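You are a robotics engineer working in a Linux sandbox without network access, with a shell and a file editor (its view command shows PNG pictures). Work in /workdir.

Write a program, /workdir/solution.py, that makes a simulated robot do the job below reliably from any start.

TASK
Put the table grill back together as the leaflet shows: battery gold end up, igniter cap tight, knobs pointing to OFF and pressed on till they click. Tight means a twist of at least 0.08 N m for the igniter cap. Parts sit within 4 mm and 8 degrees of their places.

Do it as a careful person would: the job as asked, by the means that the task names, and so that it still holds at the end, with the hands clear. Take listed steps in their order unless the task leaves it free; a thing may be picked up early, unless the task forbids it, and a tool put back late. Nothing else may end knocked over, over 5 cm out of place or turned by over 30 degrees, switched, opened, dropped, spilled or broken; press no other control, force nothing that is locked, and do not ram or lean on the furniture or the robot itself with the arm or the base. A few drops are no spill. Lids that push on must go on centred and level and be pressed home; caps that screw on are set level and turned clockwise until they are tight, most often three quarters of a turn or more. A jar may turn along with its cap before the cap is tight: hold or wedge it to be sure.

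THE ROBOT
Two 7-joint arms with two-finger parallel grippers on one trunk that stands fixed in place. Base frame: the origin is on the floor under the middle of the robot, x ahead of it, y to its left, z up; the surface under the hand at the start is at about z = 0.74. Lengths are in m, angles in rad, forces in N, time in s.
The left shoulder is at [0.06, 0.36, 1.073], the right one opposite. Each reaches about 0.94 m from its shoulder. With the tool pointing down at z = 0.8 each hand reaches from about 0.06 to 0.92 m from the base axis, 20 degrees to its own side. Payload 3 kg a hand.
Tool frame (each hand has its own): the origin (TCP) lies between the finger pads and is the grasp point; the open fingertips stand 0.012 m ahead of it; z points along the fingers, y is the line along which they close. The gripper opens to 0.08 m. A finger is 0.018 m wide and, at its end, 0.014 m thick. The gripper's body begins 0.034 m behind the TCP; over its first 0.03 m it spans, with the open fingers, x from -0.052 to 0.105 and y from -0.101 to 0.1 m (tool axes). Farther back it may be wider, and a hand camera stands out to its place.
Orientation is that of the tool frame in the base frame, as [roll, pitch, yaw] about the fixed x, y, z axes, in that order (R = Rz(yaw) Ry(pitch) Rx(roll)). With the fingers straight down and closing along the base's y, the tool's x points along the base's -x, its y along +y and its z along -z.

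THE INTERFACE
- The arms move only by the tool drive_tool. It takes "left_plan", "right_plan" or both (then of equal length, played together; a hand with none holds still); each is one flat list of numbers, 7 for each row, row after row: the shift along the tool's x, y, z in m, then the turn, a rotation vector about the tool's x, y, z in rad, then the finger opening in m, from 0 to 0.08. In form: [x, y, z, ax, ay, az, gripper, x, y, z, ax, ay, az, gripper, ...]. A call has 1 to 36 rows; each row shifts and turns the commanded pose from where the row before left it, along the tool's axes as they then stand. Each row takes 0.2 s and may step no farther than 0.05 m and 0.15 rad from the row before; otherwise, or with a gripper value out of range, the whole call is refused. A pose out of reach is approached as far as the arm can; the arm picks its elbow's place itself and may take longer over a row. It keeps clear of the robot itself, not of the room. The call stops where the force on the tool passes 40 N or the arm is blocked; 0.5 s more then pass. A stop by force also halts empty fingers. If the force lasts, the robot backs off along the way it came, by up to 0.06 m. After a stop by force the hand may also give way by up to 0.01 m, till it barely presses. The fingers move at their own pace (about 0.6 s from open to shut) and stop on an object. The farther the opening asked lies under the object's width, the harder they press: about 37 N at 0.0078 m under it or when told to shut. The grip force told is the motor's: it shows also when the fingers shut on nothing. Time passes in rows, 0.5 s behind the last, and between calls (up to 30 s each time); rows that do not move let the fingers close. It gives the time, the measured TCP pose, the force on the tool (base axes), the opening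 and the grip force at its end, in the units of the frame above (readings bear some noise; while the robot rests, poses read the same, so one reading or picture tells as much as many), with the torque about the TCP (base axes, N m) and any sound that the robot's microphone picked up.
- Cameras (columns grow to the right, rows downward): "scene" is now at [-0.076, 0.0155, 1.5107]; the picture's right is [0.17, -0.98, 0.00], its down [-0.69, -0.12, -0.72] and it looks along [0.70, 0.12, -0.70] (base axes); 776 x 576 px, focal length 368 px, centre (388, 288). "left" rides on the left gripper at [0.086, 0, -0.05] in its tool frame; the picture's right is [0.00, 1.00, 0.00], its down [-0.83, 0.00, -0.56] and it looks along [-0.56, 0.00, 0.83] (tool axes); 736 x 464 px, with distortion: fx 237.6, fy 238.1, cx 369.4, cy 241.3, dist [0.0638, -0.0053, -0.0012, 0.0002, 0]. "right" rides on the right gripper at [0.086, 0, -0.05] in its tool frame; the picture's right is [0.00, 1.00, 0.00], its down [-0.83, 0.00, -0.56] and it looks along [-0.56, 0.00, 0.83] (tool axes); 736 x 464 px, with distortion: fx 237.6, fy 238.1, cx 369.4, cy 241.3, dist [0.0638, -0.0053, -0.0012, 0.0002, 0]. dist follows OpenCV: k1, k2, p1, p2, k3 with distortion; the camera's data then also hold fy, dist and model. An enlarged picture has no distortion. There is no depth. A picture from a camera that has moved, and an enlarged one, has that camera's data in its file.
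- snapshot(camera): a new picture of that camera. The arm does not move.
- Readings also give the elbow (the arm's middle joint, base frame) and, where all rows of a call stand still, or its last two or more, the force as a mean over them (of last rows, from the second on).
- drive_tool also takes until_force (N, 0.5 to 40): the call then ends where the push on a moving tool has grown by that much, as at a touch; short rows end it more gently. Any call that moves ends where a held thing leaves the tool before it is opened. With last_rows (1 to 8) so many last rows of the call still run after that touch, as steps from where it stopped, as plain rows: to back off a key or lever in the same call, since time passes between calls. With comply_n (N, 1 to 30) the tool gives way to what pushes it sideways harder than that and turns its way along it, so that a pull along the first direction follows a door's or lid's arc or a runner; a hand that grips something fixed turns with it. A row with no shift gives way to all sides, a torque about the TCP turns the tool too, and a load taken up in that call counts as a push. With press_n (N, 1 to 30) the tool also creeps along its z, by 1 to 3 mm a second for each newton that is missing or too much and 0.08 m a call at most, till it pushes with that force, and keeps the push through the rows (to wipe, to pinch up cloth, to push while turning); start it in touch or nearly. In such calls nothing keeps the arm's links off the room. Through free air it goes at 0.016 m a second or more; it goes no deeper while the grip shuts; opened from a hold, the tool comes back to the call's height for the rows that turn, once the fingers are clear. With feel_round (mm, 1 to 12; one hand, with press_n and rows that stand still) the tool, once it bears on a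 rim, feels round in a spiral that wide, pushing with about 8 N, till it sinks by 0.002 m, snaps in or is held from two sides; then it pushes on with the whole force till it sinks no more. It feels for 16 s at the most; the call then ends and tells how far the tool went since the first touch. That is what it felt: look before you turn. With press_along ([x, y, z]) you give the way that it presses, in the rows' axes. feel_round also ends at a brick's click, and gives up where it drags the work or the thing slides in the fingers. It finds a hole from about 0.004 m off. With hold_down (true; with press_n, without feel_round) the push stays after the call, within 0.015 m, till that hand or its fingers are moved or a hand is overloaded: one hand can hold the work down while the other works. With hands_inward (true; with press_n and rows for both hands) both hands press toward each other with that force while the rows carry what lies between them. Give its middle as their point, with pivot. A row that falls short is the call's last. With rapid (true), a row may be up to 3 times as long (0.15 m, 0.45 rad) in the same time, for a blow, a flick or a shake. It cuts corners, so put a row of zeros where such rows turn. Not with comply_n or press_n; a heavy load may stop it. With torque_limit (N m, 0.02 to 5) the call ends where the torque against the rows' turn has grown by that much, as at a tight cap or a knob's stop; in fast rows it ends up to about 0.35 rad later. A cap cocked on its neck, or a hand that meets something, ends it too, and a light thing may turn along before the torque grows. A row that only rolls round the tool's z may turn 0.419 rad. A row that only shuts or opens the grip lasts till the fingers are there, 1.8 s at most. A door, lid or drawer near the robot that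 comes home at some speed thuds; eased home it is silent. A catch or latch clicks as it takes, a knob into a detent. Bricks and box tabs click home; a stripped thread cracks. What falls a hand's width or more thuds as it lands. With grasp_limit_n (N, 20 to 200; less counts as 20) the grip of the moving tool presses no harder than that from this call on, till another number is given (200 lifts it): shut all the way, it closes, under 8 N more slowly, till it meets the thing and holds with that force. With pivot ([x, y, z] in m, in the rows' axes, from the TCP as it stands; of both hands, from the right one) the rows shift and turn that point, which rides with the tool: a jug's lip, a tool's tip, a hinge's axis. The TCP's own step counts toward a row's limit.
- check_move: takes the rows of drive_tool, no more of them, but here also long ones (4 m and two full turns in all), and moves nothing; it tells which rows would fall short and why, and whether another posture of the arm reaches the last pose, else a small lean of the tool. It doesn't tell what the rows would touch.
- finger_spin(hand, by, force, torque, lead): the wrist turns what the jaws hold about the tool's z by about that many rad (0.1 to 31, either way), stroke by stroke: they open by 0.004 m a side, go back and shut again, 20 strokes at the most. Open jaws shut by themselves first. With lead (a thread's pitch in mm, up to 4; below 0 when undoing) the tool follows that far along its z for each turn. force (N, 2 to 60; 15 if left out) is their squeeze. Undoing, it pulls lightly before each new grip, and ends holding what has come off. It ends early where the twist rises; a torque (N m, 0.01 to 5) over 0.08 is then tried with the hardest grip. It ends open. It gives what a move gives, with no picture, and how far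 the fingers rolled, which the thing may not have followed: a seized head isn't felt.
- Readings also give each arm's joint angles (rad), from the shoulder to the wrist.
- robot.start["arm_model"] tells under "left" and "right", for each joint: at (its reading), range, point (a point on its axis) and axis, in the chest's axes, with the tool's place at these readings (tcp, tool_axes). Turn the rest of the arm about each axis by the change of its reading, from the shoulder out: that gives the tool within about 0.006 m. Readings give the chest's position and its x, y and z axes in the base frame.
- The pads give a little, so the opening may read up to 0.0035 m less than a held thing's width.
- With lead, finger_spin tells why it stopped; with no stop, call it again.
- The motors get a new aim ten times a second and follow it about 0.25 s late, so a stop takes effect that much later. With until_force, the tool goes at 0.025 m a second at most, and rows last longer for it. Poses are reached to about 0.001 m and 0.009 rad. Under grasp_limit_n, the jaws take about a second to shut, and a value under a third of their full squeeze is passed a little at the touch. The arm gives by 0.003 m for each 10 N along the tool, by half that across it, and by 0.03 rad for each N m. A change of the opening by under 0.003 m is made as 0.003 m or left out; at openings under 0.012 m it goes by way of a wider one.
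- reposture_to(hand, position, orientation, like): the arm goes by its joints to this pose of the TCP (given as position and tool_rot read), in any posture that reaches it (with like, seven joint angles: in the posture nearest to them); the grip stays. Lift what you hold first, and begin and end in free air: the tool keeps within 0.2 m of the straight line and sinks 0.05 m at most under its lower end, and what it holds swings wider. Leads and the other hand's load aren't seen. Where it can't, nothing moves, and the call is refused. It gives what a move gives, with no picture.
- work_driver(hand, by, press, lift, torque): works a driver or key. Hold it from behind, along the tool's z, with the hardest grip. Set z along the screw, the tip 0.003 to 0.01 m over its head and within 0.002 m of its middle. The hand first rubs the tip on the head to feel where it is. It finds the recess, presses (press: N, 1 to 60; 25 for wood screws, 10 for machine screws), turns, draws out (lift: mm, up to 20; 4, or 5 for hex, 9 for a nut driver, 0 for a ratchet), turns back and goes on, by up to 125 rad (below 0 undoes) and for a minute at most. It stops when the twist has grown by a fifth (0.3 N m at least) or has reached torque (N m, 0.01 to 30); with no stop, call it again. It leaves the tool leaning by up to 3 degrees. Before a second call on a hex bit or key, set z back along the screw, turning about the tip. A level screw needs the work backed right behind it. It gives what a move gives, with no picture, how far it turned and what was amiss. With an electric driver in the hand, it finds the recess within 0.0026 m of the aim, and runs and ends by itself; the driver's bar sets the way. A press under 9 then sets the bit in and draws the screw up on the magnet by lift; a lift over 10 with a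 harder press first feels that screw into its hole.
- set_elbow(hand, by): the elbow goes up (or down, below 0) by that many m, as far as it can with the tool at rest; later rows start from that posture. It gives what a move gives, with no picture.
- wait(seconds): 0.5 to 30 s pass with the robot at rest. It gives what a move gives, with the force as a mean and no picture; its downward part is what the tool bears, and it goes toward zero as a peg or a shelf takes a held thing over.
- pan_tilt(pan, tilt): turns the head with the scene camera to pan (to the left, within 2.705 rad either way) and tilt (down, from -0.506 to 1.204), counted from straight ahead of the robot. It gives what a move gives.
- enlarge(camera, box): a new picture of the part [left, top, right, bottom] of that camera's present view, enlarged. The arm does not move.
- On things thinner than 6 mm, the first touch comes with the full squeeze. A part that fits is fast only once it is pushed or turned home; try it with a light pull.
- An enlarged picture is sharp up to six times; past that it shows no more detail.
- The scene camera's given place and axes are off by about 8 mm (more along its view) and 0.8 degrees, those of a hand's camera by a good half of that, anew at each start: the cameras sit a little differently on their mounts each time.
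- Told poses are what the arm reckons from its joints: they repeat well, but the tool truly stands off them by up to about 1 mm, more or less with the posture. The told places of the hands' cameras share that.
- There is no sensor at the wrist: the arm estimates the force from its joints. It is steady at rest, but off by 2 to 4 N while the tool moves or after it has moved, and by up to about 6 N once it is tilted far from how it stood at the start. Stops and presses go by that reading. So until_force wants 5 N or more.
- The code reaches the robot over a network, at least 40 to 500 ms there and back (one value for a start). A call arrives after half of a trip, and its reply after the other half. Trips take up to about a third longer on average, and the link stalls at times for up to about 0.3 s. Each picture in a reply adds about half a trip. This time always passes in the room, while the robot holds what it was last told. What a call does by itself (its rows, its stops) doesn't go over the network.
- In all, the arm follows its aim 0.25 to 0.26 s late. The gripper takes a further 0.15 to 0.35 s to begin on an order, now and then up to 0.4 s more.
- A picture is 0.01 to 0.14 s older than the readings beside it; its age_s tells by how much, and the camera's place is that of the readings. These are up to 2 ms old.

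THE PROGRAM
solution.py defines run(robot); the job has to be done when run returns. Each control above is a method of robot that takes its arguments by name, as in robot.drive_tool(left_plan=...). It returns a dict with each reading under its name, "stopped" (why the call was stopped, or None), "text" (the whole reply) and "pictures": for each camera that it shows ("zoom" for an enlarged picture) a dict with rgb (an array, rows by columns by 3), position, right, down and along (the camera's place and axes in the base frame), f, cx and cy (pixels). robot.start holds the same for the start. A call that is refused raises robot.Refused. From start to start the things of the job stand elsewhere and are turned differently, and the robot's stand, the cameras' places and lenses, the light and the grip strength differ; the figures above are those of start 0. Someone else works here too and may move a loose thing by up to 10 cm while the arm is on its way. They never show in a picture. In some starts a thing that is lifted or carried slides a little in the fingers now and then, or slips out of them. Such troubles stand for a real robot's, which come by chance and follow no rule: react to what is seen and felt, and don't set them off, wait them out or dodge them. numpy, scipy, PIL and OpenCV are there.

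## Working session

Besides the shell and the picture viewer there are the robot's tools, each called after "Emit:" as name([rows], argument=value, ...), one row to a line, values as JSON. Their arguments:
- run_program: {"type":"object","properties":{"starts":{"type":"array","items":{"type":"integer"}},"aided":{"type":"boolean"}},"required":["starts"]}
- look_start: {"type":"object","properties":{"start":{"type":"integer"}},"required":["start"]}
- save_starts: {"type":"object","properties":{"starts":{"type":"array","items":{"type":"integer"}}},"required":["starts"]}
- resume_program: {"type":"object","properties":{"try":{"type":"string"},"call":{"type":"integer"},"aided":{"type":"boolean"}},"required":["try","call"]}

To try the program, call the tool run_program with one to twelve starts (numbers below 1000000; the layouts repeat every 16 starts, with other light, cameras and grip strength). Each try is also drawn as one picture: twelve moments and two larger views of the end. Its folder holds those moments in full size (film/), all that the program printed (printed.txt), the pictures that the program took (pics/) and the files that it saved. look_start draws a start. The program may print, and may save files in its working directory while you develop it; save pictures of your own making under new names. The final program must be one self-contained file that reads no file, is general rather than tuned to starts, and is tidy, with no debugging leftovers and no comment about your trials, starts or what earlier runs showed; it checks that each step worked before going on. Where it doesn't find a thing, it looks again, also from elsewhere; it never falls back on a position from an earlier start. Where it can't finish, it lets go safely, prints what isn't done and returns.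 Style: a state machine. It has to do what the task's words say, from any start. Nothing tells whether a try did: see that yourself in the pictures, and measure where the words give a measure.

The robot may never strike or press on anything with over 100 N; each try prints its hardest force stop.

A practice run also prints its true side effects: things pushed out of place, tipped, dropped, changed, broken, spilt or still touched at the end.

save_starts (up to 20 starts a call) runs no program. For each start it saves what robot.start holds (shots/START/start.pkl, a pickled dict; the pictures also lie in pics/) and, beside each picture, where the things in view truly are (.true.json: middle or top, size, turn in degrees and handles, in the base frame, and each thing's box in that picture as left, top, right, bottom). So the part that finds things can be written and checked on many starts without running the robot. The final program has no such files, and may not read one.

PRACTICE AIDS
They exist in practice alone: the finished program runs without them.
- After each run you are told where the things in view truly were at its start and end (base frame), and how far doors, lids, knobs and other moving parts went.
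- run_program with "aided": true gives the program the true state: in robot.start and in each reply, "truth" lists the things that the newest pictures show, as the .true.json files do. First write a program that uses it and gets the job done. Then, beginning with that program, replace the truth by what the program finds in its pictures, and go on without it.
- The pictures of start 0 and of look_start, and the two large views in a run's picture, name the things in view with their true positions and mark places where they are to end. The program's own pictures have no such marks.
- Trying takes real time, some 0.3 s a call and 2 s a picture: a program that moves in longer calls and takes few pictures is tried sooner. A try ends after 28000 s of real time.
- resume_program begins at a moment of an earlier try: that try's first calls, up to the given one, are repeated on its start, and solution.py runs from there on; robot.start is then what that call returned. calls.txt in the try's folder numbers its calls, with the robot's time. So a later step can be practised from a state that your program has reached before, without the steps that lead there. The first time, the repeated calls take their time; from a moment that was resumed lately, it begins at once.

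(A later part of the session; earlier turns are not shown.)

Emit:
run_program(starts=[96,97,98,99,100,101,102,103,104,105,106,107])

```text
start 96: the program ran to its end; ended at 1449 s after 581 calls; force stops 0; side effects: none; picture: runs/033_start96/film.png
truly, at the start (base frame, m): table grill middle [0.749, 0.182, 0.788], turned -85.0 degrees; grease cup middle [0.914, -0.157, 0.751], turned -71.0 degrees; burner tube middle [0.612, 0.481, 0.75], turned -87.0 degrees; briquette tray middle [0.814, 0.496, 0.746], turned -74.0 degrees; cooking grate middle [0.627, 0.375, 0.757], turned -95.0 degrees; ceramic briquette middle [0.601, -0.051, 0.752], turned -91.0 degrees; ceramic briquette middle [0.576, 0.077, 0.752], turned -79.0 degrees; ceramic briquette middle [0.738, 0.001, 0.752], turned -84.0 degrees; ceramic briquette middle [0.812, -0.026, 0.752], turned -52.0 degrees; burner tube middle [0.627, 0.536, 0.75], turned -86.0 degrees; briquette tray middle [0.73, 0.621, 0.746], turned -64.0 degrees; cooking grate middle [0.857, 0.379, 0.757], turned -85.0 degrees; ceramic briquette middle [0.671, -0.016, 0.752], turned -91.0 degrees; ceramic briquette middle [0.682, -0.113, 0.752], turned -83.0 degrees; ceramic briquette middle [0.751, -0.09, 0.752], turned -76.0 degrees; ceramic briquette middle [0.809, -0.123, 0.752], turned -91.0 degrees
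truly, at the end (base frame, m): table grill middle [0.749, 0.182, 0.788], turned -85.0 degrees; grease cup middle [0.786, 0.185, 0.779], turned -86.0 degrees; burner tube middle [0.781, 0.241, 0.781], turned -85.0 degrees; briquette tray middle [0.781, 0.241, 0.801], turned 95.0 degrees; cooking grate middle [0.793, 0.128, 0.845], turned -85.0 degrees; ceramic briquette middle [0.85, 0.132, 0.811], turned -86.0 degrees; ceramic briquette middle [0.809, 0.129, 0.811], turned -85.0 degrees; ceramic briquette middle [0.724, 0.236, 0.811], turned 95.0 degrees; ceramic briquette middle [0.772, 0.127, 0.811], turned -86.0 degrees; burner tube middle [0.791, 0.129, 0.781], turned -85.0 degrees; briquette tray middle [0.791, 0.128, 0.801], turned -85.0 degrees; cooking grate middle [0.782, 0.241, 0.845], turned 95.0 degrees; ceramic briquette middle [0.76, 0.239, 0.811], turned 95.0 degrees; ceramic briquette middle [0.838, 0.246, 0.811], turned -85.0 degrees; ceramic briquette middle [0.799, 0.242, 0.811], turned -85.0 degrees; ceramic briquette middle [0.735, 0.123, 0.811], turned -85.0 degrees
grasp: the briquette is not between the fingers
The grill is put together.

start 97: the program did not end by itself; ended at 389 s after 192 calls; force stops 0; side effects: none; picture: runs/033_start97/film.png
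truly, at the start (base frame, m): table grill middle [0.738, 0.197, 0.788], turned -93.0 degrees; grease cup middle [0.814, -0.166, 0.751], turned -83.0 degrees; burner tube middle [0.598, 0.492, 0.75], turned -87.0 degrees; briquette tray middle [0.828, 0.533, 0.746], turned -78.0 degrees; cooking grate middle [0.61, 0.404, 0.757], turned -81.0 degrees; ceramic briquette middle [0.592, -0.024, 0.752], turned -98.0 degrees; ceramic briquette middle [0.683, -0.018, 0.752], turned -96.0 degrees; ceramic briquette middle [0.749, 0.003, 0.752], turned -81.0 degrees; ceramic briquette middle [0.807, 0.028, 0.752], turned -59.0 degrees; burner tube middle [0.684, 0.605, 0.75], turned -100.0 degrees; briquette tray middle [0.861, 0.638, 0.746], turned -80.0 degrees; cooking grate middle [0.824, 0.416, 0.757], turned -82.0 degrees; ceramic briquette middle [0.599, -0.094, 0.752], turned -65.0 degrees; ceramic briquette middle [0.655, -0.092, 0.752], turned -82.0 degrees; ceramic briquette middle [0.716, -0.08, 0.752], turned -108.0 degrees; ceramic briquette middle [0.85, -0.081, 0.752], turned -66.0 degrees
truly, at the end (base frame, m): table grill middle [0.738, 0.197, 0.788], turned -93.0 degrees; grease cup middle [0.776, 0.195, 0.779], turned -93.0 degrees; burner tube middle [0.774, 0.138, 0.781], turned -93.0 degrees; briquette tray middle [0.772, 0.138, 0.801], turned -93.0 degrees; cooking grate middle [0.61, 0.404, 0.757], turned -81.0 degrees; ceramic briquette middle [0.592, -0.024, 0.752], turned -98.0 degrees; ceramic briquette middle [0.72, -0.266, 0.752], turned -135.0 degrees; ceramic briquette middle [0.749, 0.003, 0.752], turned -81.0 degrees; ceramic briquette middle [0.807, 0.028, 0.752], turned -59.0 degrees; burner tube middle [0.778, 0.251, 0.781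], turned -93.0 degrees; briquette tray middle [0.777, 0.251, 0.801], turned -93.0 degrees; cooking grate middle [0.824, 0.416, 0.757], turned -82.0 degrees; ceramic briquette middle [0.599, -0.094, 0.752], turned -65.0 degrees; ceramic briquette middle [0.655, -0.092, 0.752], turned -82.0 degrees; ceramic briquette middle [0.716, -0.08, 0.752], turned -108.0 degrees; ceramic briquette middle [0.85, -0.081, 0.752], turned -66.0 degrees
carry: the burner has not arrived

start 98: the program ran to its end; ended at 1612 s after 586 calls; force stops 0; side effects: none; picture: runs/033_start98/film.png
truly, at the start (base frame, m): table grill middle [0.766, 0.048, 0.788], turned -109.0 degrees; grease cup middle [0.854, -0.342, 0.751], turned -87.0 degrees; burner tube middle [0.738, 0.383, 0.75], turned -101.0 degrees; briquette tray middle [0.922, 0.371, 0.746], turned -93.0 degrees; cooking grate middle [0.707, 0.293, 0.757], turned -95.0 degrees; ceramic briquette middle [0.598, -0.117, 0.752], turned -95.0 degrees; ceramic briquette middle [0.699, -0.134, 0.752], turned -101.0 degrees; ceramic briquette middle [0.778, -0.151, 0.752], turned -91.0 degrees; ceramic briquette middle [0.829, -0.161, 0.752], turned -98.0 degrees; burner tube middle [0.739, 0.444, 0.75], turned -92.0 degrees; briquette tray middle [0.814, 0.537, 0.746], turned -66.0 degrees; cooking grate middle [0.93, 0.252, 0.757], turned -92.0 degrees; ceramic briquette middle [0.624, -0.192, 0.752], turned -76.0 degrees; ceramic briquette middle [0.692, -0.223, 0.752], turned -98.0 degrees; ceramic briquette middle [0.762, -0.207, 0.752], turned -94.0 degrees; ceramic briquette middle [0.862, -0.242, 0.752], turned -60.0 degrees
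truly, at the end (base frame, m): table grill middle [0.766, 0.048, 0.788], turned -108.0 degrees; grease cup middle [0.803, 0.035, 0.779], turned -109.0 degrees; burner tube middle [0.784, -0.017, 0.781], turned -109.0 degrees; briquette tray middle [0.819, 0.09, 0.801], turned -109.0 degrees; cooking grate middle [0.82, 0.09, 0.845], turned 72.0 degrees; ceramic briquette middle [0.875, 0.072, 0.811], turned -109.0 degrees; ceramic briquette middle [0.727, 0.001, 0.811], turned -108.0 degrees; ceramic briquette middle [0.8, 0.096, 0.811], turned -109.0 degrees; ceramic briquette middle [0.764, 0.109, 0.811], turned -109.0 degrees; burner tube middle [0.82, 0.09, 0.781], turned -109.0 degrees; briquette tray middle [0.783, -0.017, 0.801], turned -108.0 degrees; cooking grate middle [0.784, -0.018, 0.845], turned -109.0 degrees; ceramic briquette middle [0.839, -0.036, 0.811], turned 72.0 degrees; ceramic briquette middle [0.801, -0.023, 0.811], turned -108.0 degrees; ceramic briquette middle [0.764, -0.011, 0.811], turned 72.0 degrees; ceramic briquette middle [0.836, 0.084, 0.811], turned 71.0 degrees
grasp: the briquette is not between the fingers
The grill is put together.

start 99: the program ran to its end; ended at 1286 s after 560 calls; force stops 0; side effects: none; picture: runs/033_start99/film.png
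truly, at the start (base frame, m): table grill middle [0.743, 0.15, 0.788], turned -82.0 degrees; grease cup middle [0.897, -0.217, 0.751], turned -91.0 degrees; burner tube middle [0.645, 0.463, 0.75], turned -87.0 degrees; briquette tray middle [0.822, 0.48, 0.746], turned -86.0 degrees; cooking grate middle [0.635, 0.369, 0.757], turned -92.0 degrees; ceramic briquette middle [0.593, -0.034, 0.752], turned -98.0 degrees; ceramic briquette middle [0.693, -0.041, 0.752], turned -82.0 degrees; ceramic briquette middle [0.752, -0.033, 0.752], turned -60.0 degrees; ceramic briquette middle [0.825, -0.022, 0.752], turned -100.0 degrees; burner tube middle [0.619, 0.518, 0.75], turned -89.0 degrees; briquette tray middle [0.715, 0.609, 0.746], turned -60.0 degrees; cooking grate middle [0.869, 0.372, 0.757], turned -88.0 degrees; ceramic briquette middle [0.623, -0.141, 0.752], turned -98.0 degrees; ceramic briquette middle [0.685, -0.142, 0.752], turned -95.0 degrees; ceramic briquette middle [0.748, -0.101, 0.752], turned -92.0 degrees; ceramic briquette middle [0.829, -0.105, 0.752], turned -96.0 degrees
truly, at the end (base frame, m): table grill middle [0.743, 0.15, 0.788], turned -82.0 degrees; grease cup middle [0.781, 0.155, 0.779], turned 98.0 degrees; burner tube middle [0.79, 0.099, 0.781], turned -82.0 degrees; briquette tray middle [0.788, 0.099, 0.801], turned -82.0 degrees; cooking grate middle [0.788, 0.099, 0.845], turned -81.0 degrees; ceramic briquette middle [0.806, 0.102, 0.811], turned -81.0 degrees; ceramic briquette middle [0.768, 0.096, 0.811], turned -82.0 degrees; ceramic briquette middle [0.752, 0.209, 0.811], turned -81.0 degrees; ceramic briquette middle [0.792, 0.215, 0.811], turned -81.0 degrees; burner tube middle [0.773, 0.212, 0.781],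 turned -82.0 degrees; briquette tray middle [0.773, 0.212, 0.801], turned -82.0 degrees; cooking grate middle [0.774, 0.212, 0.845], turned 99.0 degrees; ceramic briquette middle [0.844, 0.108, 0.811], turned -82.0 degrees; ceramic briquette middle [0.83, 0.221, 0.811], turned -80.0 degrees; ceramic briquette middle [0.716, 0.204, 0.811], turned 98.0 degrees; ceramic briquette middle [0.73, 0.091, 0.811], turned -82.0 degrees
grasp: the tray is not between the fingers
The grill is put together.

start 100: the program ran to its end; ended at 1560 s after 729 calls; force stops 0; side effects: none; picture: runs/033_start100/film.png
truly, at the start (base frame, m): table grill middle [0.746, 0.041, 0.788], turned -101.0 degrees; grease cup middle [0.758, -0.332, 0.751], turned -105.0 degrees; burner tube middle [0.688, 0.355, 0.75], turned -84.0 degrees; briquette tray middle [0.927, 0.349, 0.746], turned -102.0 degrees; cooking grate middle [0.676, 0.252, 0.757], turned -97.0 degrees; ceramic briquette middle [0.606, -0.119, 0.752], turned -111.0 degrees; ceramic briquette middle [0.677, -0.134, 0.752], turned -83.0 degrees; ceramic briquette middle [0.742, -0.143, 0.752], turned -98.0 degrees; ceramic briquette middle [0.807, -0.171, 0.752], turned -94.0 degrees; burner tube middle [0.712, 0.424, 0.75], turned -95.0 degrees; briquette tray middle [0.818, 0.495, 0.746], turned -120.0 degrees; cooking grate middle [0.914, 0.232, 0.757], turned -92.0 degrees; ceramic briquette middle [0.6, -0.183, 0.752], turned -112.0 degrees; ceramic briquette middle [0.66, -0.214, 0.752], turned -83.0 degrees; ceramic briquette middle [0.72, -0.213, 0.752], turned -100.0 degrees; ceramic briquette middle [0.828, -0.259, 0.752], turned -115.0 degrees
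truly, at the end (base frame, m): table grill middle [0.746, 0.041, 0.788], turned -101.0 degrees; grease cup middle [0.783, 0.034, 0.779], turned -101.0 degrees; burner tube middle [0.795, 0.09, 0.781], turned -101.0 degrees; briquette tray middle [0.793, 0.09, 0.801], turned -101.0 degrees; cooking grate middle [0.773, -0.022, 0.845], turned -101.0 degrees; ceramic briquette middle [0.751, -0.017, 0.811], turned -100.0 degrees; ceramic briquette middle [0.737, 0.102, 0.811], turned 78.0 degrees; ceramic briquette middle [0.774, 0.094, 0.811], turned -101.0 degrees; ceramic briquette middle [0.714, -0.01, 0.811], turned 80.0 degrees; burner tube middle [0.772, -0.022, 0.781], turned -101.0 degrees; briquette tray middle [0.771, -0.021, 0.801], turned -101.0 degrees; cooking grate middle [0.794, 0.09, 0.845], turned 79.0 degrees; ceramic briquette middle [0.811, 0.087, 0.811], turned -102.0 degrees; ceramic briquette middle [0.85, 0.08, 0.811], turned -102.0 degrees; ceramic briquette middle [0.79, -0.024, 0.811], turned -100.0 degrees; ceramic briquette middle [0.827, -0.033, 0.811], turned -101.0 degrees
carry: the burner has not arrived
carry: the burner has not arrived
carry: the burner has slipped in the fingers
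aim: the briquette cannot be put in as it is held now
carry: the briquette has not arrived
The grill is put together.

start 101: the program ran to its end; ended at 1412 s after 548 calls; force stops 0; side effects: none; picture: runs/033_start101/film.png
truly, at the start (base frame, m): table grill middle [0.713, 0.092, 0.788], turned -92.0 degrees; grease cup middle [0.837, -0.267, 0.751], turned -84.0 degrees; burner tube middle [0.684, 0.41, 0.75], turned -79.0 degrees; briquette tray middle [0.913, 0.429, 0.746], turned -97.0 degrees; cooking grate middle [0.667, 0.305, 0.757], turned -98.0 degrees; ceramic briquette middle [0.633, -0.063, 0.752], turned -93.0 degrees; ceramic briquette middle [0.696, -0.068, 0.752], turned -83.0 degrees; ceramic briquette middle [0.751, -0.098, 0.752], turned -97.0 degrees; ceramic briquette middle [0.827, -0.073, 0.752], turned -63.0 degrees; burner tube middle [0.739, 0.483, 0.75], turned -100.0 degrees; briquette tray middle [0.793, 0.564, 0.746], turned -106.0 degrees; cooking grate middle [0.887, 0.315, 0.757], turned -97.0 degrees; ceramic briquette middle [0.613, -0.172, 0.752], turned -71.0 degrees; ceramic briquette middle [0.686, -0.149, 0.752], turned -104.0 degrees; ceramic briquette middle [0.745, -0.165, 0.752], turned -91.0 degrees; ceramic briquette middle [0.827, -0.173, 0.752], turned -103.0 degrees
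truly, at the end (base frame, m): table grill middle [0.713, 0.092, 0.788], turned -92.0 degrees; grease cup middle [0.75, 0.091, 0.779], turned -92.0 degrees; burner tube middle [0.749, 0.034, 0.781], turned -92.0 degrees; briquette tray middle [0.753, 0.147, 0.801], turned -92.0 degrees; cooking grate middle [0.748, 0.034, 0.845], turned -92.0 degrees; ceramic briquette middle [0.694, 0.15, 0.811], turned -92.0 degrees; ceramic briquette middle [0.733, 0.148, 0.811], turned -92.0 degrees; ceramic briquette middle [0.771, 0.145, 0.811], turned -93.0 degrees; ceramic briquette middle [0.729, 0.035, 0.811], turned -92.0 degrees; burner tube middle [0.753, 0.148, 0.781], turned -92.0 degrees; briquette tray middle [0.749, 0.034, 0.801], turned -92.0 degrees; cooking grate middle [0.753, 0.148, 0.845], turned 88.0 degrees; ceramic briquette middle [0.809, 0.145, 0.811], turned 87.0 degrees; ceramic briquette middle [0.806, 0.032, 0.811], turned -92.0 degrees; ceramic briquette middle [0.692, 0.037, 0.811], turned 88.0 degrees; ceramic briquette middle [0.768, 0.033, 0.811], turned -92.0 degrees
The grill is put together.

start 102: the program ran to its end; ended at 1271 s after 525 calls; force stops 0; side effects: none; picture: runs/033_start102/film.png
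truly, at the start (base frame, m): table grill middle [0.787, -0.01, 0.788], turned -90.0 degrees; grease cup middle [0.867, -0.298, 0.751], turned -77.0 degrees; burner tube middle [0.709, 0.356, 0.75], turned -94.0 degrees; briquette tray middle [0.907, 0.348, 0.746], turned -90.0 degrees; cooking grate middle [0.701, 0.213, 0.757], turned -96.0 degrees; ceramic briquette middle [0.659, -0.174, 0.752], turned -95.0 degrees; ceramic briquette middle [0.618, -0.088, 0.752], turned -85.0 degrees; ceramic briquette middle [0.779, -0.174, 0.752], turned -80.0 degrees; ceramic briquette middle [0.897, -0.191, 0.752], turned -56.0 degrees; burner tube middle [0.719, 0.408, 0.75], turned -89.0 degrees; briquette tray middle [0.803, 0.475, 0.746], turned -104.0 degrees; cooking grate middle [0.911, 0.233, 0.757], turned -92.0 degrees; ceramic briquette middle [0.609, -0.258, 0.752], turned -84.0 degrees; ceramic briquette middle [0.676, -0.238, 0.752], turned -98.0 degrees; ceramic briquette middle [0.835, -0.196, 0.752], turned -90.0 degrees; ceramic briquette middle [0.761, -0.254, 0.752], turned -102.0 degrees
truly, at the end (base frame, m): table grill middle [0.787, -0.01, 0.788], turned -90.0 degrees; grease cup middle [0.826, -0.01, 0.779], turned -90.0 degrees; burner tube middle [0.824, 0.046, 0.781], turned -90.0 degrees; briquette tray middle [0.824, -0.067, 0.801], turned -90.0 degrees; cooking grate middle [0.825, 0.048, 0.845], turned 90.0 degrees; ceramic briquette middle [0.845, 0.047, 0.811], turned -91.0 degrees; ceramic briquette middle [0.882, 0.047, 0.811], turned -91.0 degrees; ceramic briquette middle [0.766, 0.045, 0.811], turned 90.0 degrees; ceramic briquette middle [0.805, -0.066, 0.811], turned -90.0 degrees; burner tube middle [0.825, -0.066, 0.781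], turned -90.0 degrees; briquette tray middle [0.825, 0.046, 0.801], turned -90.0 degrees; cooking grate middle [0.825, -0.067, 0.845], turned -90.0 degrees; ceramic briquette middle [0.882, -0.067, 0.811], turned 90.0 degrees; ceramic briquette middle [0.807, 0.046, 0.811], turned 90.0 degrees; ceramic briquette middle [0.765, -0.066, 0.811], turned 90.0 degrees; ceramic briquette middle [0.842, -0.066, 0.811], turned -90.0 degrees
The grill is put together.

start 103: the program ran to its end; ended at 1174 s after 527 calls; force stops 0; side effects: none; picture: runs/033_start103/film.png
truly, at the start (base frame, m): table grill middle [0.709, 0.08, 0.788], turned -86.0 degrees; grease cup middle [0.805, -0.287, 0.751], turned -99.0 degrees; burner tube middle [0.672, 0.411, 0.75], turned -85.0 degrees; briquette tray middle [0.855, 0.411, 0.746], turned -91.0 degrees; cooking grate middle [0.656, 0.302, 0.757], turned -94.0 degrees; ceramic briquette middle [0.617, -0.102, 0.752], turned -77.0 degrees; ceramic briquette middle [0.675, -0.117, 0.752], turned -85.0 degrees; ceramic briquette middle [0.758, -0.091, 0.752], turned -97.0 degrees; ceramic briquette middle [0.849, -0.127, 0.752], turned -102.0 degrees; burner tube middle [0.685, 0.505, 0.75], turned -61.0 degrees; briquette tray middle [0.912, 0.517, 0.746], turned -97.0 degrees; cooking grate middle [0.856, 0.299, 0.757], turned -93.0 degrees; ceramic briquette middle [0.605, -0.164, 0.752], turned -80.0 degrees; ceramic briquette middle [0.682, -0.198, 0.752], turned -73.0 degrees; ceramic briquette middle [0.757, -0.157, 0.752], turned -86.0 degrees; ceramic briquette middle [0.846, -0.208, 0.752], turned -76.0 degrees
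truly, at the end (base frame, m): table grill middle [0.709, 0.08, 0.788], turned -86.0 degrees; grease cup middle [0.747, 0.082, 0.779], turned -86.0 degrees; burner tube middle [0.743, 0.139, 0.781], turned -86.0 degrees; briquette tray middle [0.75, 0.026, 0.801], turned -86.0 degrees; cooking grate middle [0.743, 0.139, 0.845], turned 94.0 degrees; ceramic briquette middle [0.726, 0.137, 0.811], turned 94.0 degrees; ceramic briquette middle [0.731, 0.024, 0.811], turned 95.0 degrees; ceramic briquette middle [0.685, 0.133, 0.811], turned 94.0 degrees; ceramic briquette middle [0.764, 0.139, 0.811], turned -87.0 degrees; burner tube middle [0.751, 0.025, 0.781], turned -86.0 degrees; briquette tray middle [0.744, 0.138, 0.801], turned -86.0 degrees; cooking grate middle [0.75, 0.025, 0.845], turned -87.0 degrees; ceramic briquette middle [0.8, 0.141, 0.811], turned -86.0 degrees; ceramic briquette middle [0.769, 0.026, 0.811], turned -86.0 degrees; ceramic briquette middle [0.693, 0.022, 0.811], turned 94.0 degrees; ceramic briquette middle [0.808, 0.029, 0.811], turned -84.0 degrees
The grill is put together.

start 104: the program ran to its end; ended at 1266 s after 584 calls; force stops 0; side effects: none; picture: runs/033_start104/film.png
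truly, at the start (base frame, m): table grill middle [0.726, 0.081, 0.788], turned -88.0 degrees; grease cup middle [0.834, -0.205, 0.751], turned -95.0 degrees; burner tube middle [0.638, 0.439, 0.75], turned -92.0 degrees; briquette tray middle [0.855, 0.452, 0.746], turned -97.0 degrees; cooking grate middle [0.636, 0.332, 0.757], turned -89.0 degrees; ceramic briquette middle [0.602, -0.096, 0.752], turned -95.0 degrees; ceramic briquette middle [0.683, -0.085, 0.752], turned -76.0 degrees; ceramic briquette middle [0.768, -0.073, 0.752], turned -93.0 degrees; ceramic briquette middle [0.853, -0.075, 0.752], turned -105.0 degrees; burner tube middle [0.671, 0.511, 0.75], turned -99.0 degrees; briquette tray middle [0.862, 0.568, 0.746], turned -104.0 degrees; cooking grate middle [0.85, 0.331, 0.757], turned -99.0 degrees; ceramic briquette middle [0.596, -0.158, 0.752], turned -101.0 degrees; ceramic briquette middle [0.655, -0.165, 0.752], turned -72.0 degrees; ceramic briquette middle [0.758, -0.141, 0.752], turned -78.0 degrees; ceramic briquette middle [0.835, -0.141, 0.752], turned -79.0 degrees
truly, at the end (base frame, m): table grill middle [0.726, 0.081, 0.788], turned -88.0 degrees; grease cup middle [0.763, 0.083, 0.779], turned -88.0 degrees; burner tube middle [0.761, 0.139, 0.781], turned -88.0 degrees; briquette tray middle [0.762, 0.14, 0.801], turned 92.0 degrees; cooking grate middle [0.766, 0.026, 0.845], turned -88.0 degrees; ceramic briquette middle [0.704, 0.137, 0.811], turned 92.0 degrees; ceramic briquette middle [0.745, 0.025, 0.811], turned -88.0 degrees; ceramic briquette middle [0.743, 0.139, 0.811], turned -89.0 degrees; ceramic briquette middle [0.781, 0.14, 0.811], turned -88.0 degrees; burner tube middle [0.765, 0.027, 0.781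], turned -88.0 degrees; briquette tray middle [0.765, 0.026, 0.801], turned -88.0 degrees; cooking grate middle [0.762, 0.14, 0.845], turned 92.0 degrees; ceramic briquette middle [0.819, 0.143, 0.811], turned 93.0 degrees; ceramic briquette middle [0.823, 0.027, 0.811], turned -88.0 degrees; ceramic briquette middle [0.706, 0.024, 0.811], turned 92.0 degrees; ceramic briquette middle [0.784, 0.026, 0.811], turned -88.0 degrees
The grease cup is not in its seat yet.
The grill is put together.

start 105: the program ran to its end; ended at 1171 s after 538 calls; force stops 0; side effects: none; picture: runs/033_start105/film.png
truly, at the start (base frame, m): table grill middle [0.705, 0.201, 0.788], turned -87.0 degrees; grease cup middle [0.849, -0.147, 0.751], turned -93.0 degrees; burner tube middle [0.612, 0.508, 0.75], turned -79.0 degrees; briquette tray middle [0.794, 0.528, 0.746], turned -84.0 degrees; cooking grate middle [0.637, 0.413, 0.757], turned -83.0 degrees; ceramic briquette middle [0.622, 0.026, 0.752], turned -101.0 degrees; ceramic briquette middle [0.682, 0.011, 0.752], turned -75.0 degrees; ceramic briquette middle [0.763, 0.008, 0.752], turned -107.0 degrees; ceramic briquette middle [0.854, 0.026, 0.752], turned -111.0 degrees; burner tube middle [0.616, 0.559, 0.75], turned -85.0 degrees; briquette tray middle [0.706, 0.65, 0.746], turned -106.0 degrees; cooking grate middle [0.828, 0.42, 0.757], turned -82.0 degrees; ceramic briquette middle [0.621, -0.043, 0.752], turned -93.0 degrees; ceramic briquette middle [0.707, -0.08, 0.752], turned -79.0 degrees; ceramic briquette middle [0.763, -0.056, 0.752], turned -78.0 degrees; ceramic briquette middle [0.862, -0.053, 0.752], turned -94.0 degrees
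truly, at the end (base frame, m): table grill middle [0.705, 0.201, 0.788], turned -87.0 degrees; grease cup middle [0.743, 0.204, 0.779], turned -87.0 degrees; burner tube middle [0.739, 0.261, 0.781], turned -87.0 degrees; briquette tray middle [0.741, 0.261, 0.801], turned 94.0 degrees; cooking grate middle [0.74, 0.261, 0.845], turned 94.0 degrees; ceramic briquette middle [0.764, 0.149, 0.811], turned -87.0 degrees; ceramic briquette middle [0.797, 0.265, 0.811], turned -86.0 degrees; ceramic briquette middle [0.721, 0.26, 0.811], turned -86.0 degrees; ceramic briquette middle [0.759, 0.262, 0.811], turned -86.0 degrees; burner tube middle [0.747, 0.146, 0.781], turned -86.0 degrees; briquette tray middle [0.746, 0.148, 0.801], turned -86.0 degrees; cooking grate middle [0.746, 0.146, 0.845], turned -87.0 degrees; ceramic briquette middle [0.687, 0.144, 0.811], turned 94.0 degrees; ceramic briquette middle [0.802, 0.151, 0.811], turned -86.0 degrees; ceramic briquette middle [0.682, 0.257, 0.811], turned 94.0 degrees; ceramic briquette middle [0.726, 0.146, 0.811], turned -86.0 degrees
The grill is put together.

start 106: the program ran to its end; ended at 1433 s after 607 calls; force stops 0; side effects: none; picture: runs/033_start106/film.png
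truly, at the start (base frame, m): table grill middle [0.74, 0.19, 0.788], turned -89.0 degrees; grease cup middle [0.821, -0.154, 0.751], turned -98.0 degrees; burner tube middle [0.58, 0.506, 0.75], turned -89.0 degrees; briquette tray middle [0.791, 0.554, 0.746], turned -86.0 degrees; cooking grate middle [0.625, 0.388, 0.757], turned -83.0 degrees; ceramic briquette middle [0.587, 0.011, 0.752], turned -107.0 degrees; ceramic briquette middle [0.662, -0.007, 0.752], turned -55.0 degrees; ceramic briquette middle [0.753, 0.01, 0.752], turned -103.0 degrees; ceramic briquette middle [0.866, 0.025, 0.752], turned -77.0 degrees; burner tube middle [0.577, 0.578, 0.75], turned -76.0 degrees; briquette tray middle [0.668, 0.689, 0.746], turned -104.0 degrees; cooking grate middle [0.838, 0.435, 0.757], turned -71.0 degrees; ceramic briquette middle [0.603, -0.073, 0.752], turned -95.0 degrees; ceramic briquette middle [0.66, -0.079, 0.752], turned -90.0 degrees; ceramic briquette middle [0.751, -0.077, 0.752], turned -76.0 degrees; ceramic briquette middle [0.817, -0.066, 0.752], turned -75.0 degrees
truly, at the end (base frame, m): table grill middle [0.74, 0.19, 0.788], turned -89.0 degrees; grease cup middle [0.778, 0.191, 0.779], turned -88.0 degrees; burner tube middle [0.776, 0.248, 0.781], turned -89.0 degrees; briquette tray middle [0.775, 0.247, 0.801], turned -89.0 degrees; cooking grate middle [0.78, 0.134, 0.845], turned -89.0 degrees; ceramic briquette middle [0.717, 0.246, 0.811], turned 91.0 degrees; ceramic briquette middle [0.832, 0.248, 0.811], turned -90.0 degrees; ceramic briquette middle [0.756, 0.247, 0.811], turned -88.0 degrees; ceramic briquette middle [0.794, 0.248, 0.811], turned -89.0 degrees; burner tube middle [0.779, 0.134, 0.781], turned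 -88.0 degrees; briquette tray middle [0.778, 0.134, 0.801], turned -89.0 degrees; cooking grate middle [0.776, 0.248, 0.845], turned 91.0 degrees; ceramic briquette middle [0.835, 0.135, 0.811], turned -89.0 degrees; ceramic briquette middle [0.719, 0.133, 0.811], turned -88.0 degrees; ceramic briquette middle [0.796, 0.135, 0.811], turned 91.0 degrees; ceramic briquette middle [0.758, 0.135, 0.811], turned -89.0 degrees
The grill is put together.

start 107: the program ran to its end; ended at 1533 s after 605 calls; force stops 1, the hardest at 40 N; side effects: none; picture: runs/033_start107/film.png
truly, at the start (base frame, m): table grill middle [0.75, 0.093, 0.788], turned -89.0 degrees; grease cup middle [0.772, -0.293, 0.751], turned -81.0 degrees; burner tube middle [0.688, 0.396, 0.75], turned -93.0 degrees; briquette tray middle [0.866, 0.413, 0.746], turned -91.0 degrees; cooking grate middle [0.672, 0.305, 0.757], turned -87.0 degrees; ceramic briquette middle [0.624, -0.072, 0.752], turned -80.0 degrees; ceramic briquette middle [0.681, -0.087, 0.752], turned -84.0 degrees; ceramic briquette middle [0.749, -0.083, 0.752], turned -104.0 degrees; ceramic briquette middle [0.845, -0.137, 0.752], turned -79.0 degrees; burner tube middle [0.68, 0.458, 0.75], turned -102.0 degrees; briquette tray middle [0.91, 0.515, 0.746], turned -117.0 degrees; cooking grate middle [0.894, 0.297, 0.757], turned -87.0 degrees; ceramic briquette middle [0.589, -0.138, 0.752], turned -56.0 degrees; ceramic briquette middle [0.657, -0.155, 0.752], turned -88.0 degrees; ceramic briquette middle [0.745, -0.154, 0.752], turned -121.0 degrees; ceramic briquette middle [0.835, -0.201, 0.752], turned -104.0 degrees
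truly, at the end (base frame, m): table grill middle [0.751, 0.093, 0.788], turned -89.0 degrees; grease cup middle [0.788, 0.094, 0.779], turned -90.0 degrees; burner tube middle [0.787, 0.151, 0.781], turned -89.0 degrees; briquette tray middle [0.789, 0.037, 0.801], turned -89.0 degrees; cooking grate middle [0.789, 0.037, 0.845], turned -89.0 degrees; ceramic briquette middle [0.809, 0.038, 0.811], turned -89.0 degrees; ceramic briquette middle [0.805, 0.151, 0.811], turned -89.0 degrees; ceramic briquette middle [0.729, 0.149, 0.811], turned 91.0 degrees; ceramic briquette middle [0.769, 0.037, 0.811], turned -90.0 degrees; burner tube middle [0.789, 0.037, 0.781], turned -89.0 degrees; briquette tray middle [0.787, 0.15, 0.801], turned -89.0 degrees; cooking grate middle [0.788, 0.151, 0.845], turned 91.0 degrees; ceramic briquette middle [0.847, 0.038, 0.811], turned -90.0 degrees; ceramic briquette middle [0.844, 0.151, 0.811], turned -89.0 degrees; ceramic briquette middle [0.767, 0.15, 0.811], turned 91.0 degrees; ceramic briquette middle [0.732, 0.038, 0.811], turned -89.0 degrees
grasp: the tray is not between the fingers
grasp: the briquette has not come along
grasp: the briquette has not come along
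The grill is put together.
```

```bash
cd /workdir; ls -la runs/033_start97 runs/033_start97/pics | tail -32; cat runs/033_start97/printed.txt; tail -25 runs/033_start97/calls.txt | cut -c1-260; for d in runs/033*; do echo $d $(ls -l --time-style=full-iso $d/pics | sed -n 2p | awk '{print $7}' | cut -c1-8) $(ls -lt --time-style=full-iso $d/pics | sed -n 2p | awk '{print $7}'| cut -c1-8) $(stat -c %y $d/film.png | cut -c12-19); done; free -g; nproc
```

```text
-rw-r--r-- 1 agent agent    198 Jan  1  1970 159_zoom.json
-rw-r--r-- 1 agent agent 628672 Jan  1  1970 159_zoom.png
-rw-r--r-- 1 agent agent    199 Jan  1  1970 163_zoom.json
-rw-r--r-- 1 agent agent 500745 Jan  1  1970 163_zoom.png
-rw-r--r-- 1 agent agent    198 Jan  1  1970 170_zoom.json
-rw-r--r-- 1 agent agent 507384 Jan  1  1970 170_zoom.png
-rw-r--r-- 1 agent agent    199 Jan  1  1970 173_zoom.json
-rw-r--r-- 1 agent agent 497496 Jan  1  1970 173_zoom.png
-rw-r--r-- 1 agent agent    198 Jan  1  1970 179_zoom.json
-rw-r--r-- 1 agent agent 490663 Jan  1  1970 179_zoom.png
-rw-r--r-- 1 agent agent    202 Jan  1  1970 183_zoom.json
-rw-r--r-- 1 agent agent 494158 Jan  1  1970 183_zoom.png
-rw-r--r-- 1 agent agent    200 Jan  1  1970 186_zoom.json
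-rw-r--r-- 1 agent agent 501930 Jan  1  1970 186_zoom.png
-rw-r--r-- 1 agent agent    197 Jan  1  1970 189_zoom.json
-rw-r--r-- 1 agent agent 513860 Jan  1  1970 189_zoom.png
-rw-r--r-- 1 agent agent    199 Jan  1  1970 197_zoom.json
-rw-r--r-- 1 agent agent 487263 Jan  1  1970 197_zoom.png
-rw-r--r-- 1 agent agent    199 Jan  1  1970 199_zoom.json
-rw-r--r-- 1 agent agent 485496 Jan  1  1970 199_zoom.png
-rw-r--r-- 1 agent agent    200 Jan  1  1970 206_zoom.json
-rw-r--r-- 1 agent agent 489313 Jan  1  1970 206_zoom.png
-rw-r--r-- 1 agent agent    198 Jan  1  1970 209_zoom.json
-rw-r--r-- 1 agent agent 453237 Jan  1  1970 209_zoom.png
-rw-r--r-- 1 agent agent    198 Jan  1  1970 217_zoom.json
-rw-r--r-- 1 agent agent 500991 Jan  1  1970 217_zoom.png
-rw-r--r-- 1 agent agent    198 Jan  1  1970 219_zoom.json
-rw-r--r-- 1 agent agent 501960 Jan  1  1970 219_zoom.png
-rw-r--r-- 1 agent agent    200 Jan  1  1970 225_zoom.json
-rw-r--r-- 1 agent agent 500634 Jan  1  1970 225_zoom.png
-rw-r--r-- 1 agent agent    202 Jan  1  1970 229_zoom.json
-rw-r--r-- 1 agent agent 522618 Jan  1  1970 229_zoom.png
carry: the burner has not arrived
168 346.2 s drive_tool
169 347.8 s drive_tool
170 348.9 s wait
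171 349.1 s enlarge
172 354.7 s drive_tool
173 355.8 s wait
174 356.0 s enlarge
175 358.9 s drive_tool
176 361.6 s drive_tool
177 363.4 s drive_tool
178 365.0 s drive_tool
179 368.7 s drive_tool
180 369.9 s wait
181 370.0 s enlarge
182 371.5 s wait
183 371.6 s enlarge
184 374.5 s drive_tool
185 376.7 s drive_tool
186 378.2 s drive_tool
187 379.8 s drive_tool
188 381.0 s wait
189 381.1 s enlarge
190 387.2 s drive_tool
191 388.3 s wait
192 388.4 s enlarge
runs/033_start100 00:00:00 00:00:00 00:00:00
runs/033_start101 00:00:00 00:00:00 00:00:00
runs/033_start102 00:00:00 00:00:00 00:00:00
runs/033_start103 00:00:00 00:00:00 00:00:00
runs/033_start104 00:00:00 00:00:00 00:00:00
runs/033_start105 00:00:00 00:00:00 00:00:00
runs/033_start106 00:00:00 00:00:00 00:00:00
runs/033_start107 00:00:00 00:00:00 00:00:00
runs/033_start96 00:00:00 00:00:00 00:00:00
runs/033_start97 00:00:00 00:00:00 00:00:00
runs/033_start98 00:00:00 00:00:00 00:00:00
runs/033_start99 00:00:00 00:00:00 00:00:00
               total        used        free      shared  buff/cache   available
Mem:               3           0           3           0           0           3
Swap:              0           0           0
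2
```

View /workdir/runs/033_start97/film.png

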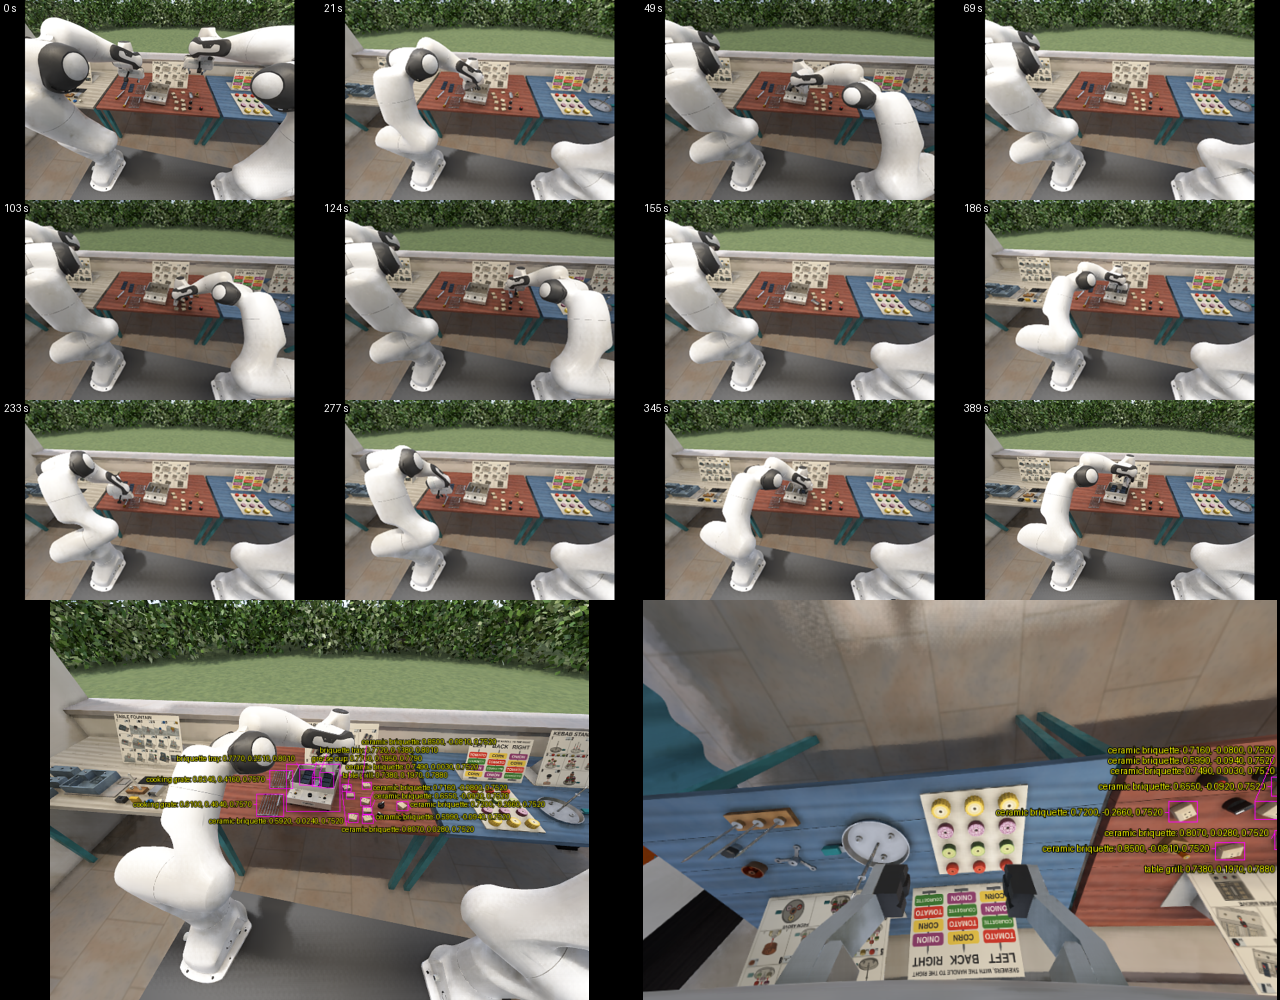

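```bash
cd /workdir && cat dev/hooks.py; cat dev/build.py
```

```text
# ---- DEV hooks
import pickle, time, os, traceback, copy
np.set_printoptions(precision=1, suppress=True, linewidth=220)
_L = open("log.txt", "w"); _FITS = []; _CALLS = []; _TRUTH = {}; _STATES = []; _N = dict(pic=0, call=0)
def note(*a): print(*a, file=_L, flush=True)
_SH = {id(k.shape): NAME(k) for k in ALL} | {id(TABLE_SHAPE): "table"}
_K = {NAME(k): k for k in ALL}
def _sn(shape): return _SH.get(id(shape)) or round(2e3 * abs(shape.solids[1].corners[:, 1]).min())
_fit = fit
def fit(views, shape, pose, spans, slack=np.zeros(6), blockers=(), pivot=None):
    p, s = _fit(views, shape, pose, spans, slack, blockers, pivot)
    if traceback.extract_stack(limit=2)[0].name != "refined":
        pv = frame(apply(pose, shape.middle)) if pivot is None else pivot
        t = twist_of(inv(pv) @ p @ inv(pose) @ pv)
        note(f"   fit{len(_FITS)} pic{'+'.join(str(v.number) for v in views)} {_sn(shape)} s={s:.2f} mm", t[:3] * 1e3, "deg", t[3:] / DEG)
        _FITS.append(dict(pic=views[-1].number, views=[(v.number, inv(v.told) @ v.pose, [(_sn(a), b) for a, b in v.blockers]) for v in views], shape=_sn(shape), guess=pose, spans=spans, slack=slack, pivot=pivot, blockers=[(_sn(a), b) for a, b in blockers], pose=p, support=s))
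    return p, s
_look = Camera.look
def _look2(self, *a, **k):
    v = _look(self, *a, **k); _N["pic"] += 1; v.number = _N["pic"]; return v
Camera.look = _look2
_call = Link.call
_T0 = time.time()
def _call2(self, control, **k):
    if time.process_time() > 1200 or _N["call"] > 1500 or time.time() - _T0 > 6000: raise RuntimeError(f"watchdog {time.process_time():.0f} {time.time() - _T0:.0f}")
    r = _call(self, control, **k); _N["call"] += 1
    if "left_position" in r: _CALLS.append((_N["call"], control, {a: b for a, b in r.items() if a not in ("pictures", "truth", "text")}))
    if control == "enlarge" and "truth" in r: _TRUTH[_N["pic"] + 1] = r["truth"]
    if control not in ("enlarge",):
        h = k.get("hand") or ("left" if "left_plan" in k else "right")
        extra = [l for l in r["text"].split("\n") if not l.startswith(("left_", "right_", "time", "chest", "head", "truth"))]
        extra = [l for l in extra if l.strip()]
        opts = {a: b for a, b in k.items() if not a.endswith("plan") and a not in ("press_along", "position", "orientation", "like")}
        if control != "wait": note(f"  c{_N['call']} t{r['time']:.0f} {h[0]} {len(k.get(h + '_plan', [])) // 7 or control} {opts or ''} z={(r[h + '_position'][2] - .74) * 1e3:.1f} w={r[h + '_gripper_width'] * 1e3:.1f} F", np.array(r[h + "_force"]), f"e{r[h + '_elbow'][2]:.2f} j3={r[h + '_joint angles'][2]:.1f}", r["stopped"] or "", " | ".join(extra)[:400])
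        elif "heard" in r["text"]: note("  wait", extra)
    return r
Link.call = _call2
_move = Hand.move
def _move2(self, *poses, **k):
    ok = _move(self, *poses, **k); e = (self.pose - poses[-1])[:3, 3] * 1e3; a = Rotation.from_matrix(self.pose[:3, :3] @ poses[-1][:3, :3].T).as_rotvec() * 1e3
    note("     err", e, a.round()); return ok
Hand.move = _move2
def _show(m):
    def d(st):
        T = st.pose @ m.grip.pose; h, r, l = Rotation.from_matrix(T[:3, :3] @ FINGERS_DOWN).as_euler("ZXY", degrees=True); return f"({T[0,3]:.3f},{T[1,3]:.3f} h{h:.0f} c{st.cost:.1f})"
    h, r, l = Rotation.from_matrix(m.grip.pose[:3, :3] @ FINGERS_DOWN).as_euler("ZXY", degrees=True)
    return f"{NAME(m.thing.kind)} {m.hand[0]} w{m.grip.width*1e3:.0f} l{-l:.0f} r{r:.0f} x{m.grip.pose[0,3]*1e3:.0f} {d(m.pick)}->{d(m.place)} up{m.place.rise*1e3:.0f} {'' if m.place.seat else 'RAKE' if m.place.raked else 'TURN' if m.place.turned else 'RELAY'}"
def _snap(job):
    b = job.bench
    return dict(call=_N["call"], pic=_N["pic"], things=[(NAME(t.kind), t.pose) for t in b.things], seats=[b.things.index(s.thing) if s.thing else None for s in b.seats], outline=b.outline,
                mounts={c.name: c.mount for c in [job.scene] + [h.camera for h in job.hands.values()]}, openings={n: h.opening for n, h in job.hands.items()})
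def _wrap(name):
    f = getattr(Assembly, name)
    @functools.wraps(f)
    def g(self):
        t0 = time.process_time(); m0 = self.move; note(f"{name.upper()} after call {_N['call']}")
        if name == "choose": _STATES.append(_snap(self))
        try: return f(self)
        except Trouble as t: note("  TROUBLE", t); raise
        finally:
            if name == "choose" and self.move is not m0: note("  MOVE", _show(self.move), f"cpu {time.process_time() - t0:.0f}")
            if name in ("check_seat", "review"): note("  HOME", LOG, "drift", self.hand.drift * 1e3); LOG.clear()
            if name in ("survey", "search"): note("  missing", [k.name for k in self.bench.missing()], [l for l in LOG if not isinstance(l, str) and l[2] > 0.8], f"cpu {time.process_time() - t0:.0f}"); LOG.clear()
    setattr(Assembly, name, g)
for _n, _f in list(vars(Assembly).items()):
    if callable(_f) and _f.__code__.co_argcount == 1 and _n not in ("run", "bumped", "park", "chart_table") and not _n.startswith("_"): _wrap(_n)
RESUME = None
PATIENCE = AFTER = None
def run(robot):
    if RESUME:
        st = dict(robot.wait(seconds=0.5)); st["pictures"] = {c: robot.snapshot(camera=c)["pictures"][c] for c in ("scene", "left", "right")}; robot.start = st
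    job = Assembly(robot)
    job.scene_log = LOG
    if PATIENCE: job.patience = PATIENCE
    if RESUME:
        s = pickle.loads(RESUME); b = job.bench; b.things = [Thing(_K[n], p) for n, p in s["things"]]; b.grill = b.things[0]; b.outline = s["outline"]; job.uncalibrated = []; _N["call"] = s["call"]
        for seat, i in zip(b.seats, s["seats"]): seat.thing = None if i is None else b.things[i]
        job.scene.mount = s["mounts"]["scene"]
        for n, h in job.hands.items(): h.camera.mount, h.opening = s["mounts"][n], s["openings"][n]
        job.find_grill = job.choose
    try:
        job.run()
        g = job.bench.grill.pose
        job.scene.look(corners_of(job.bench.grill), 0.02); job.scene.look(apply(g, [[-0.086, 0.09, 0.07], [-0.086, -0.09, 0.07], [-0.2, 0, 0]]), 0.01)
        if AFTER: AFTER(job)
    except Exception as e: traceback.print_exc(file=_L); _L.flush(); raise SystemExit(f"crash: {e!r}")
    finally:
        _STATES.append(_snap(job)); pickle.dump(dict(truth=_TRUTH, fits=_FITS, calls=_CALLS, states=_STATES), open("dev.pkl", "wb"))
"""build.py [final] | [resume RUN CALL] [-p N] [-x extra.py]"""
import sys,glob,pickle,re
a=sys.argv[1:]
s=''.join(open(f).read() for f in sorted(glob.glob('/workdir/src/*.py')))
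if 'final' in a:
    s=''.join(l for l in s.splitlines(True) if not l.rstrip().endswith('#DEV'))
    s=re.sub(r'\n{4,}','\n\n\n',s); s=re.sub(r'\n+(# -{20})',r'\n\n\n\1',s).rstrip()+'\n'
else:
    s+=open('/workdir/dev/hooks.py').read()
    if 'resume' in a:
        i=a.index('resume'); st=[x for x in pickle.load(open(glob.glob(f'/workdir/runs/{a[i+1]}*/dev.pkl')[0],'rb'))['states'] if x['call']==int(a[i+2])][0]
        s+=f'RESUME = {pickle.dumps(st)!r}\n'
    if '-p' in a: s+=f'PATIENCE = {a[a.index("-p")+1]}\n'
    if '-x' in a: s+=open(a[a.index('-x')+1]).read()
compile(s,'solution.py','exec'); open('/workdir/solution.py','w').write(s); print(len(s.splitlines()),'lines')
```

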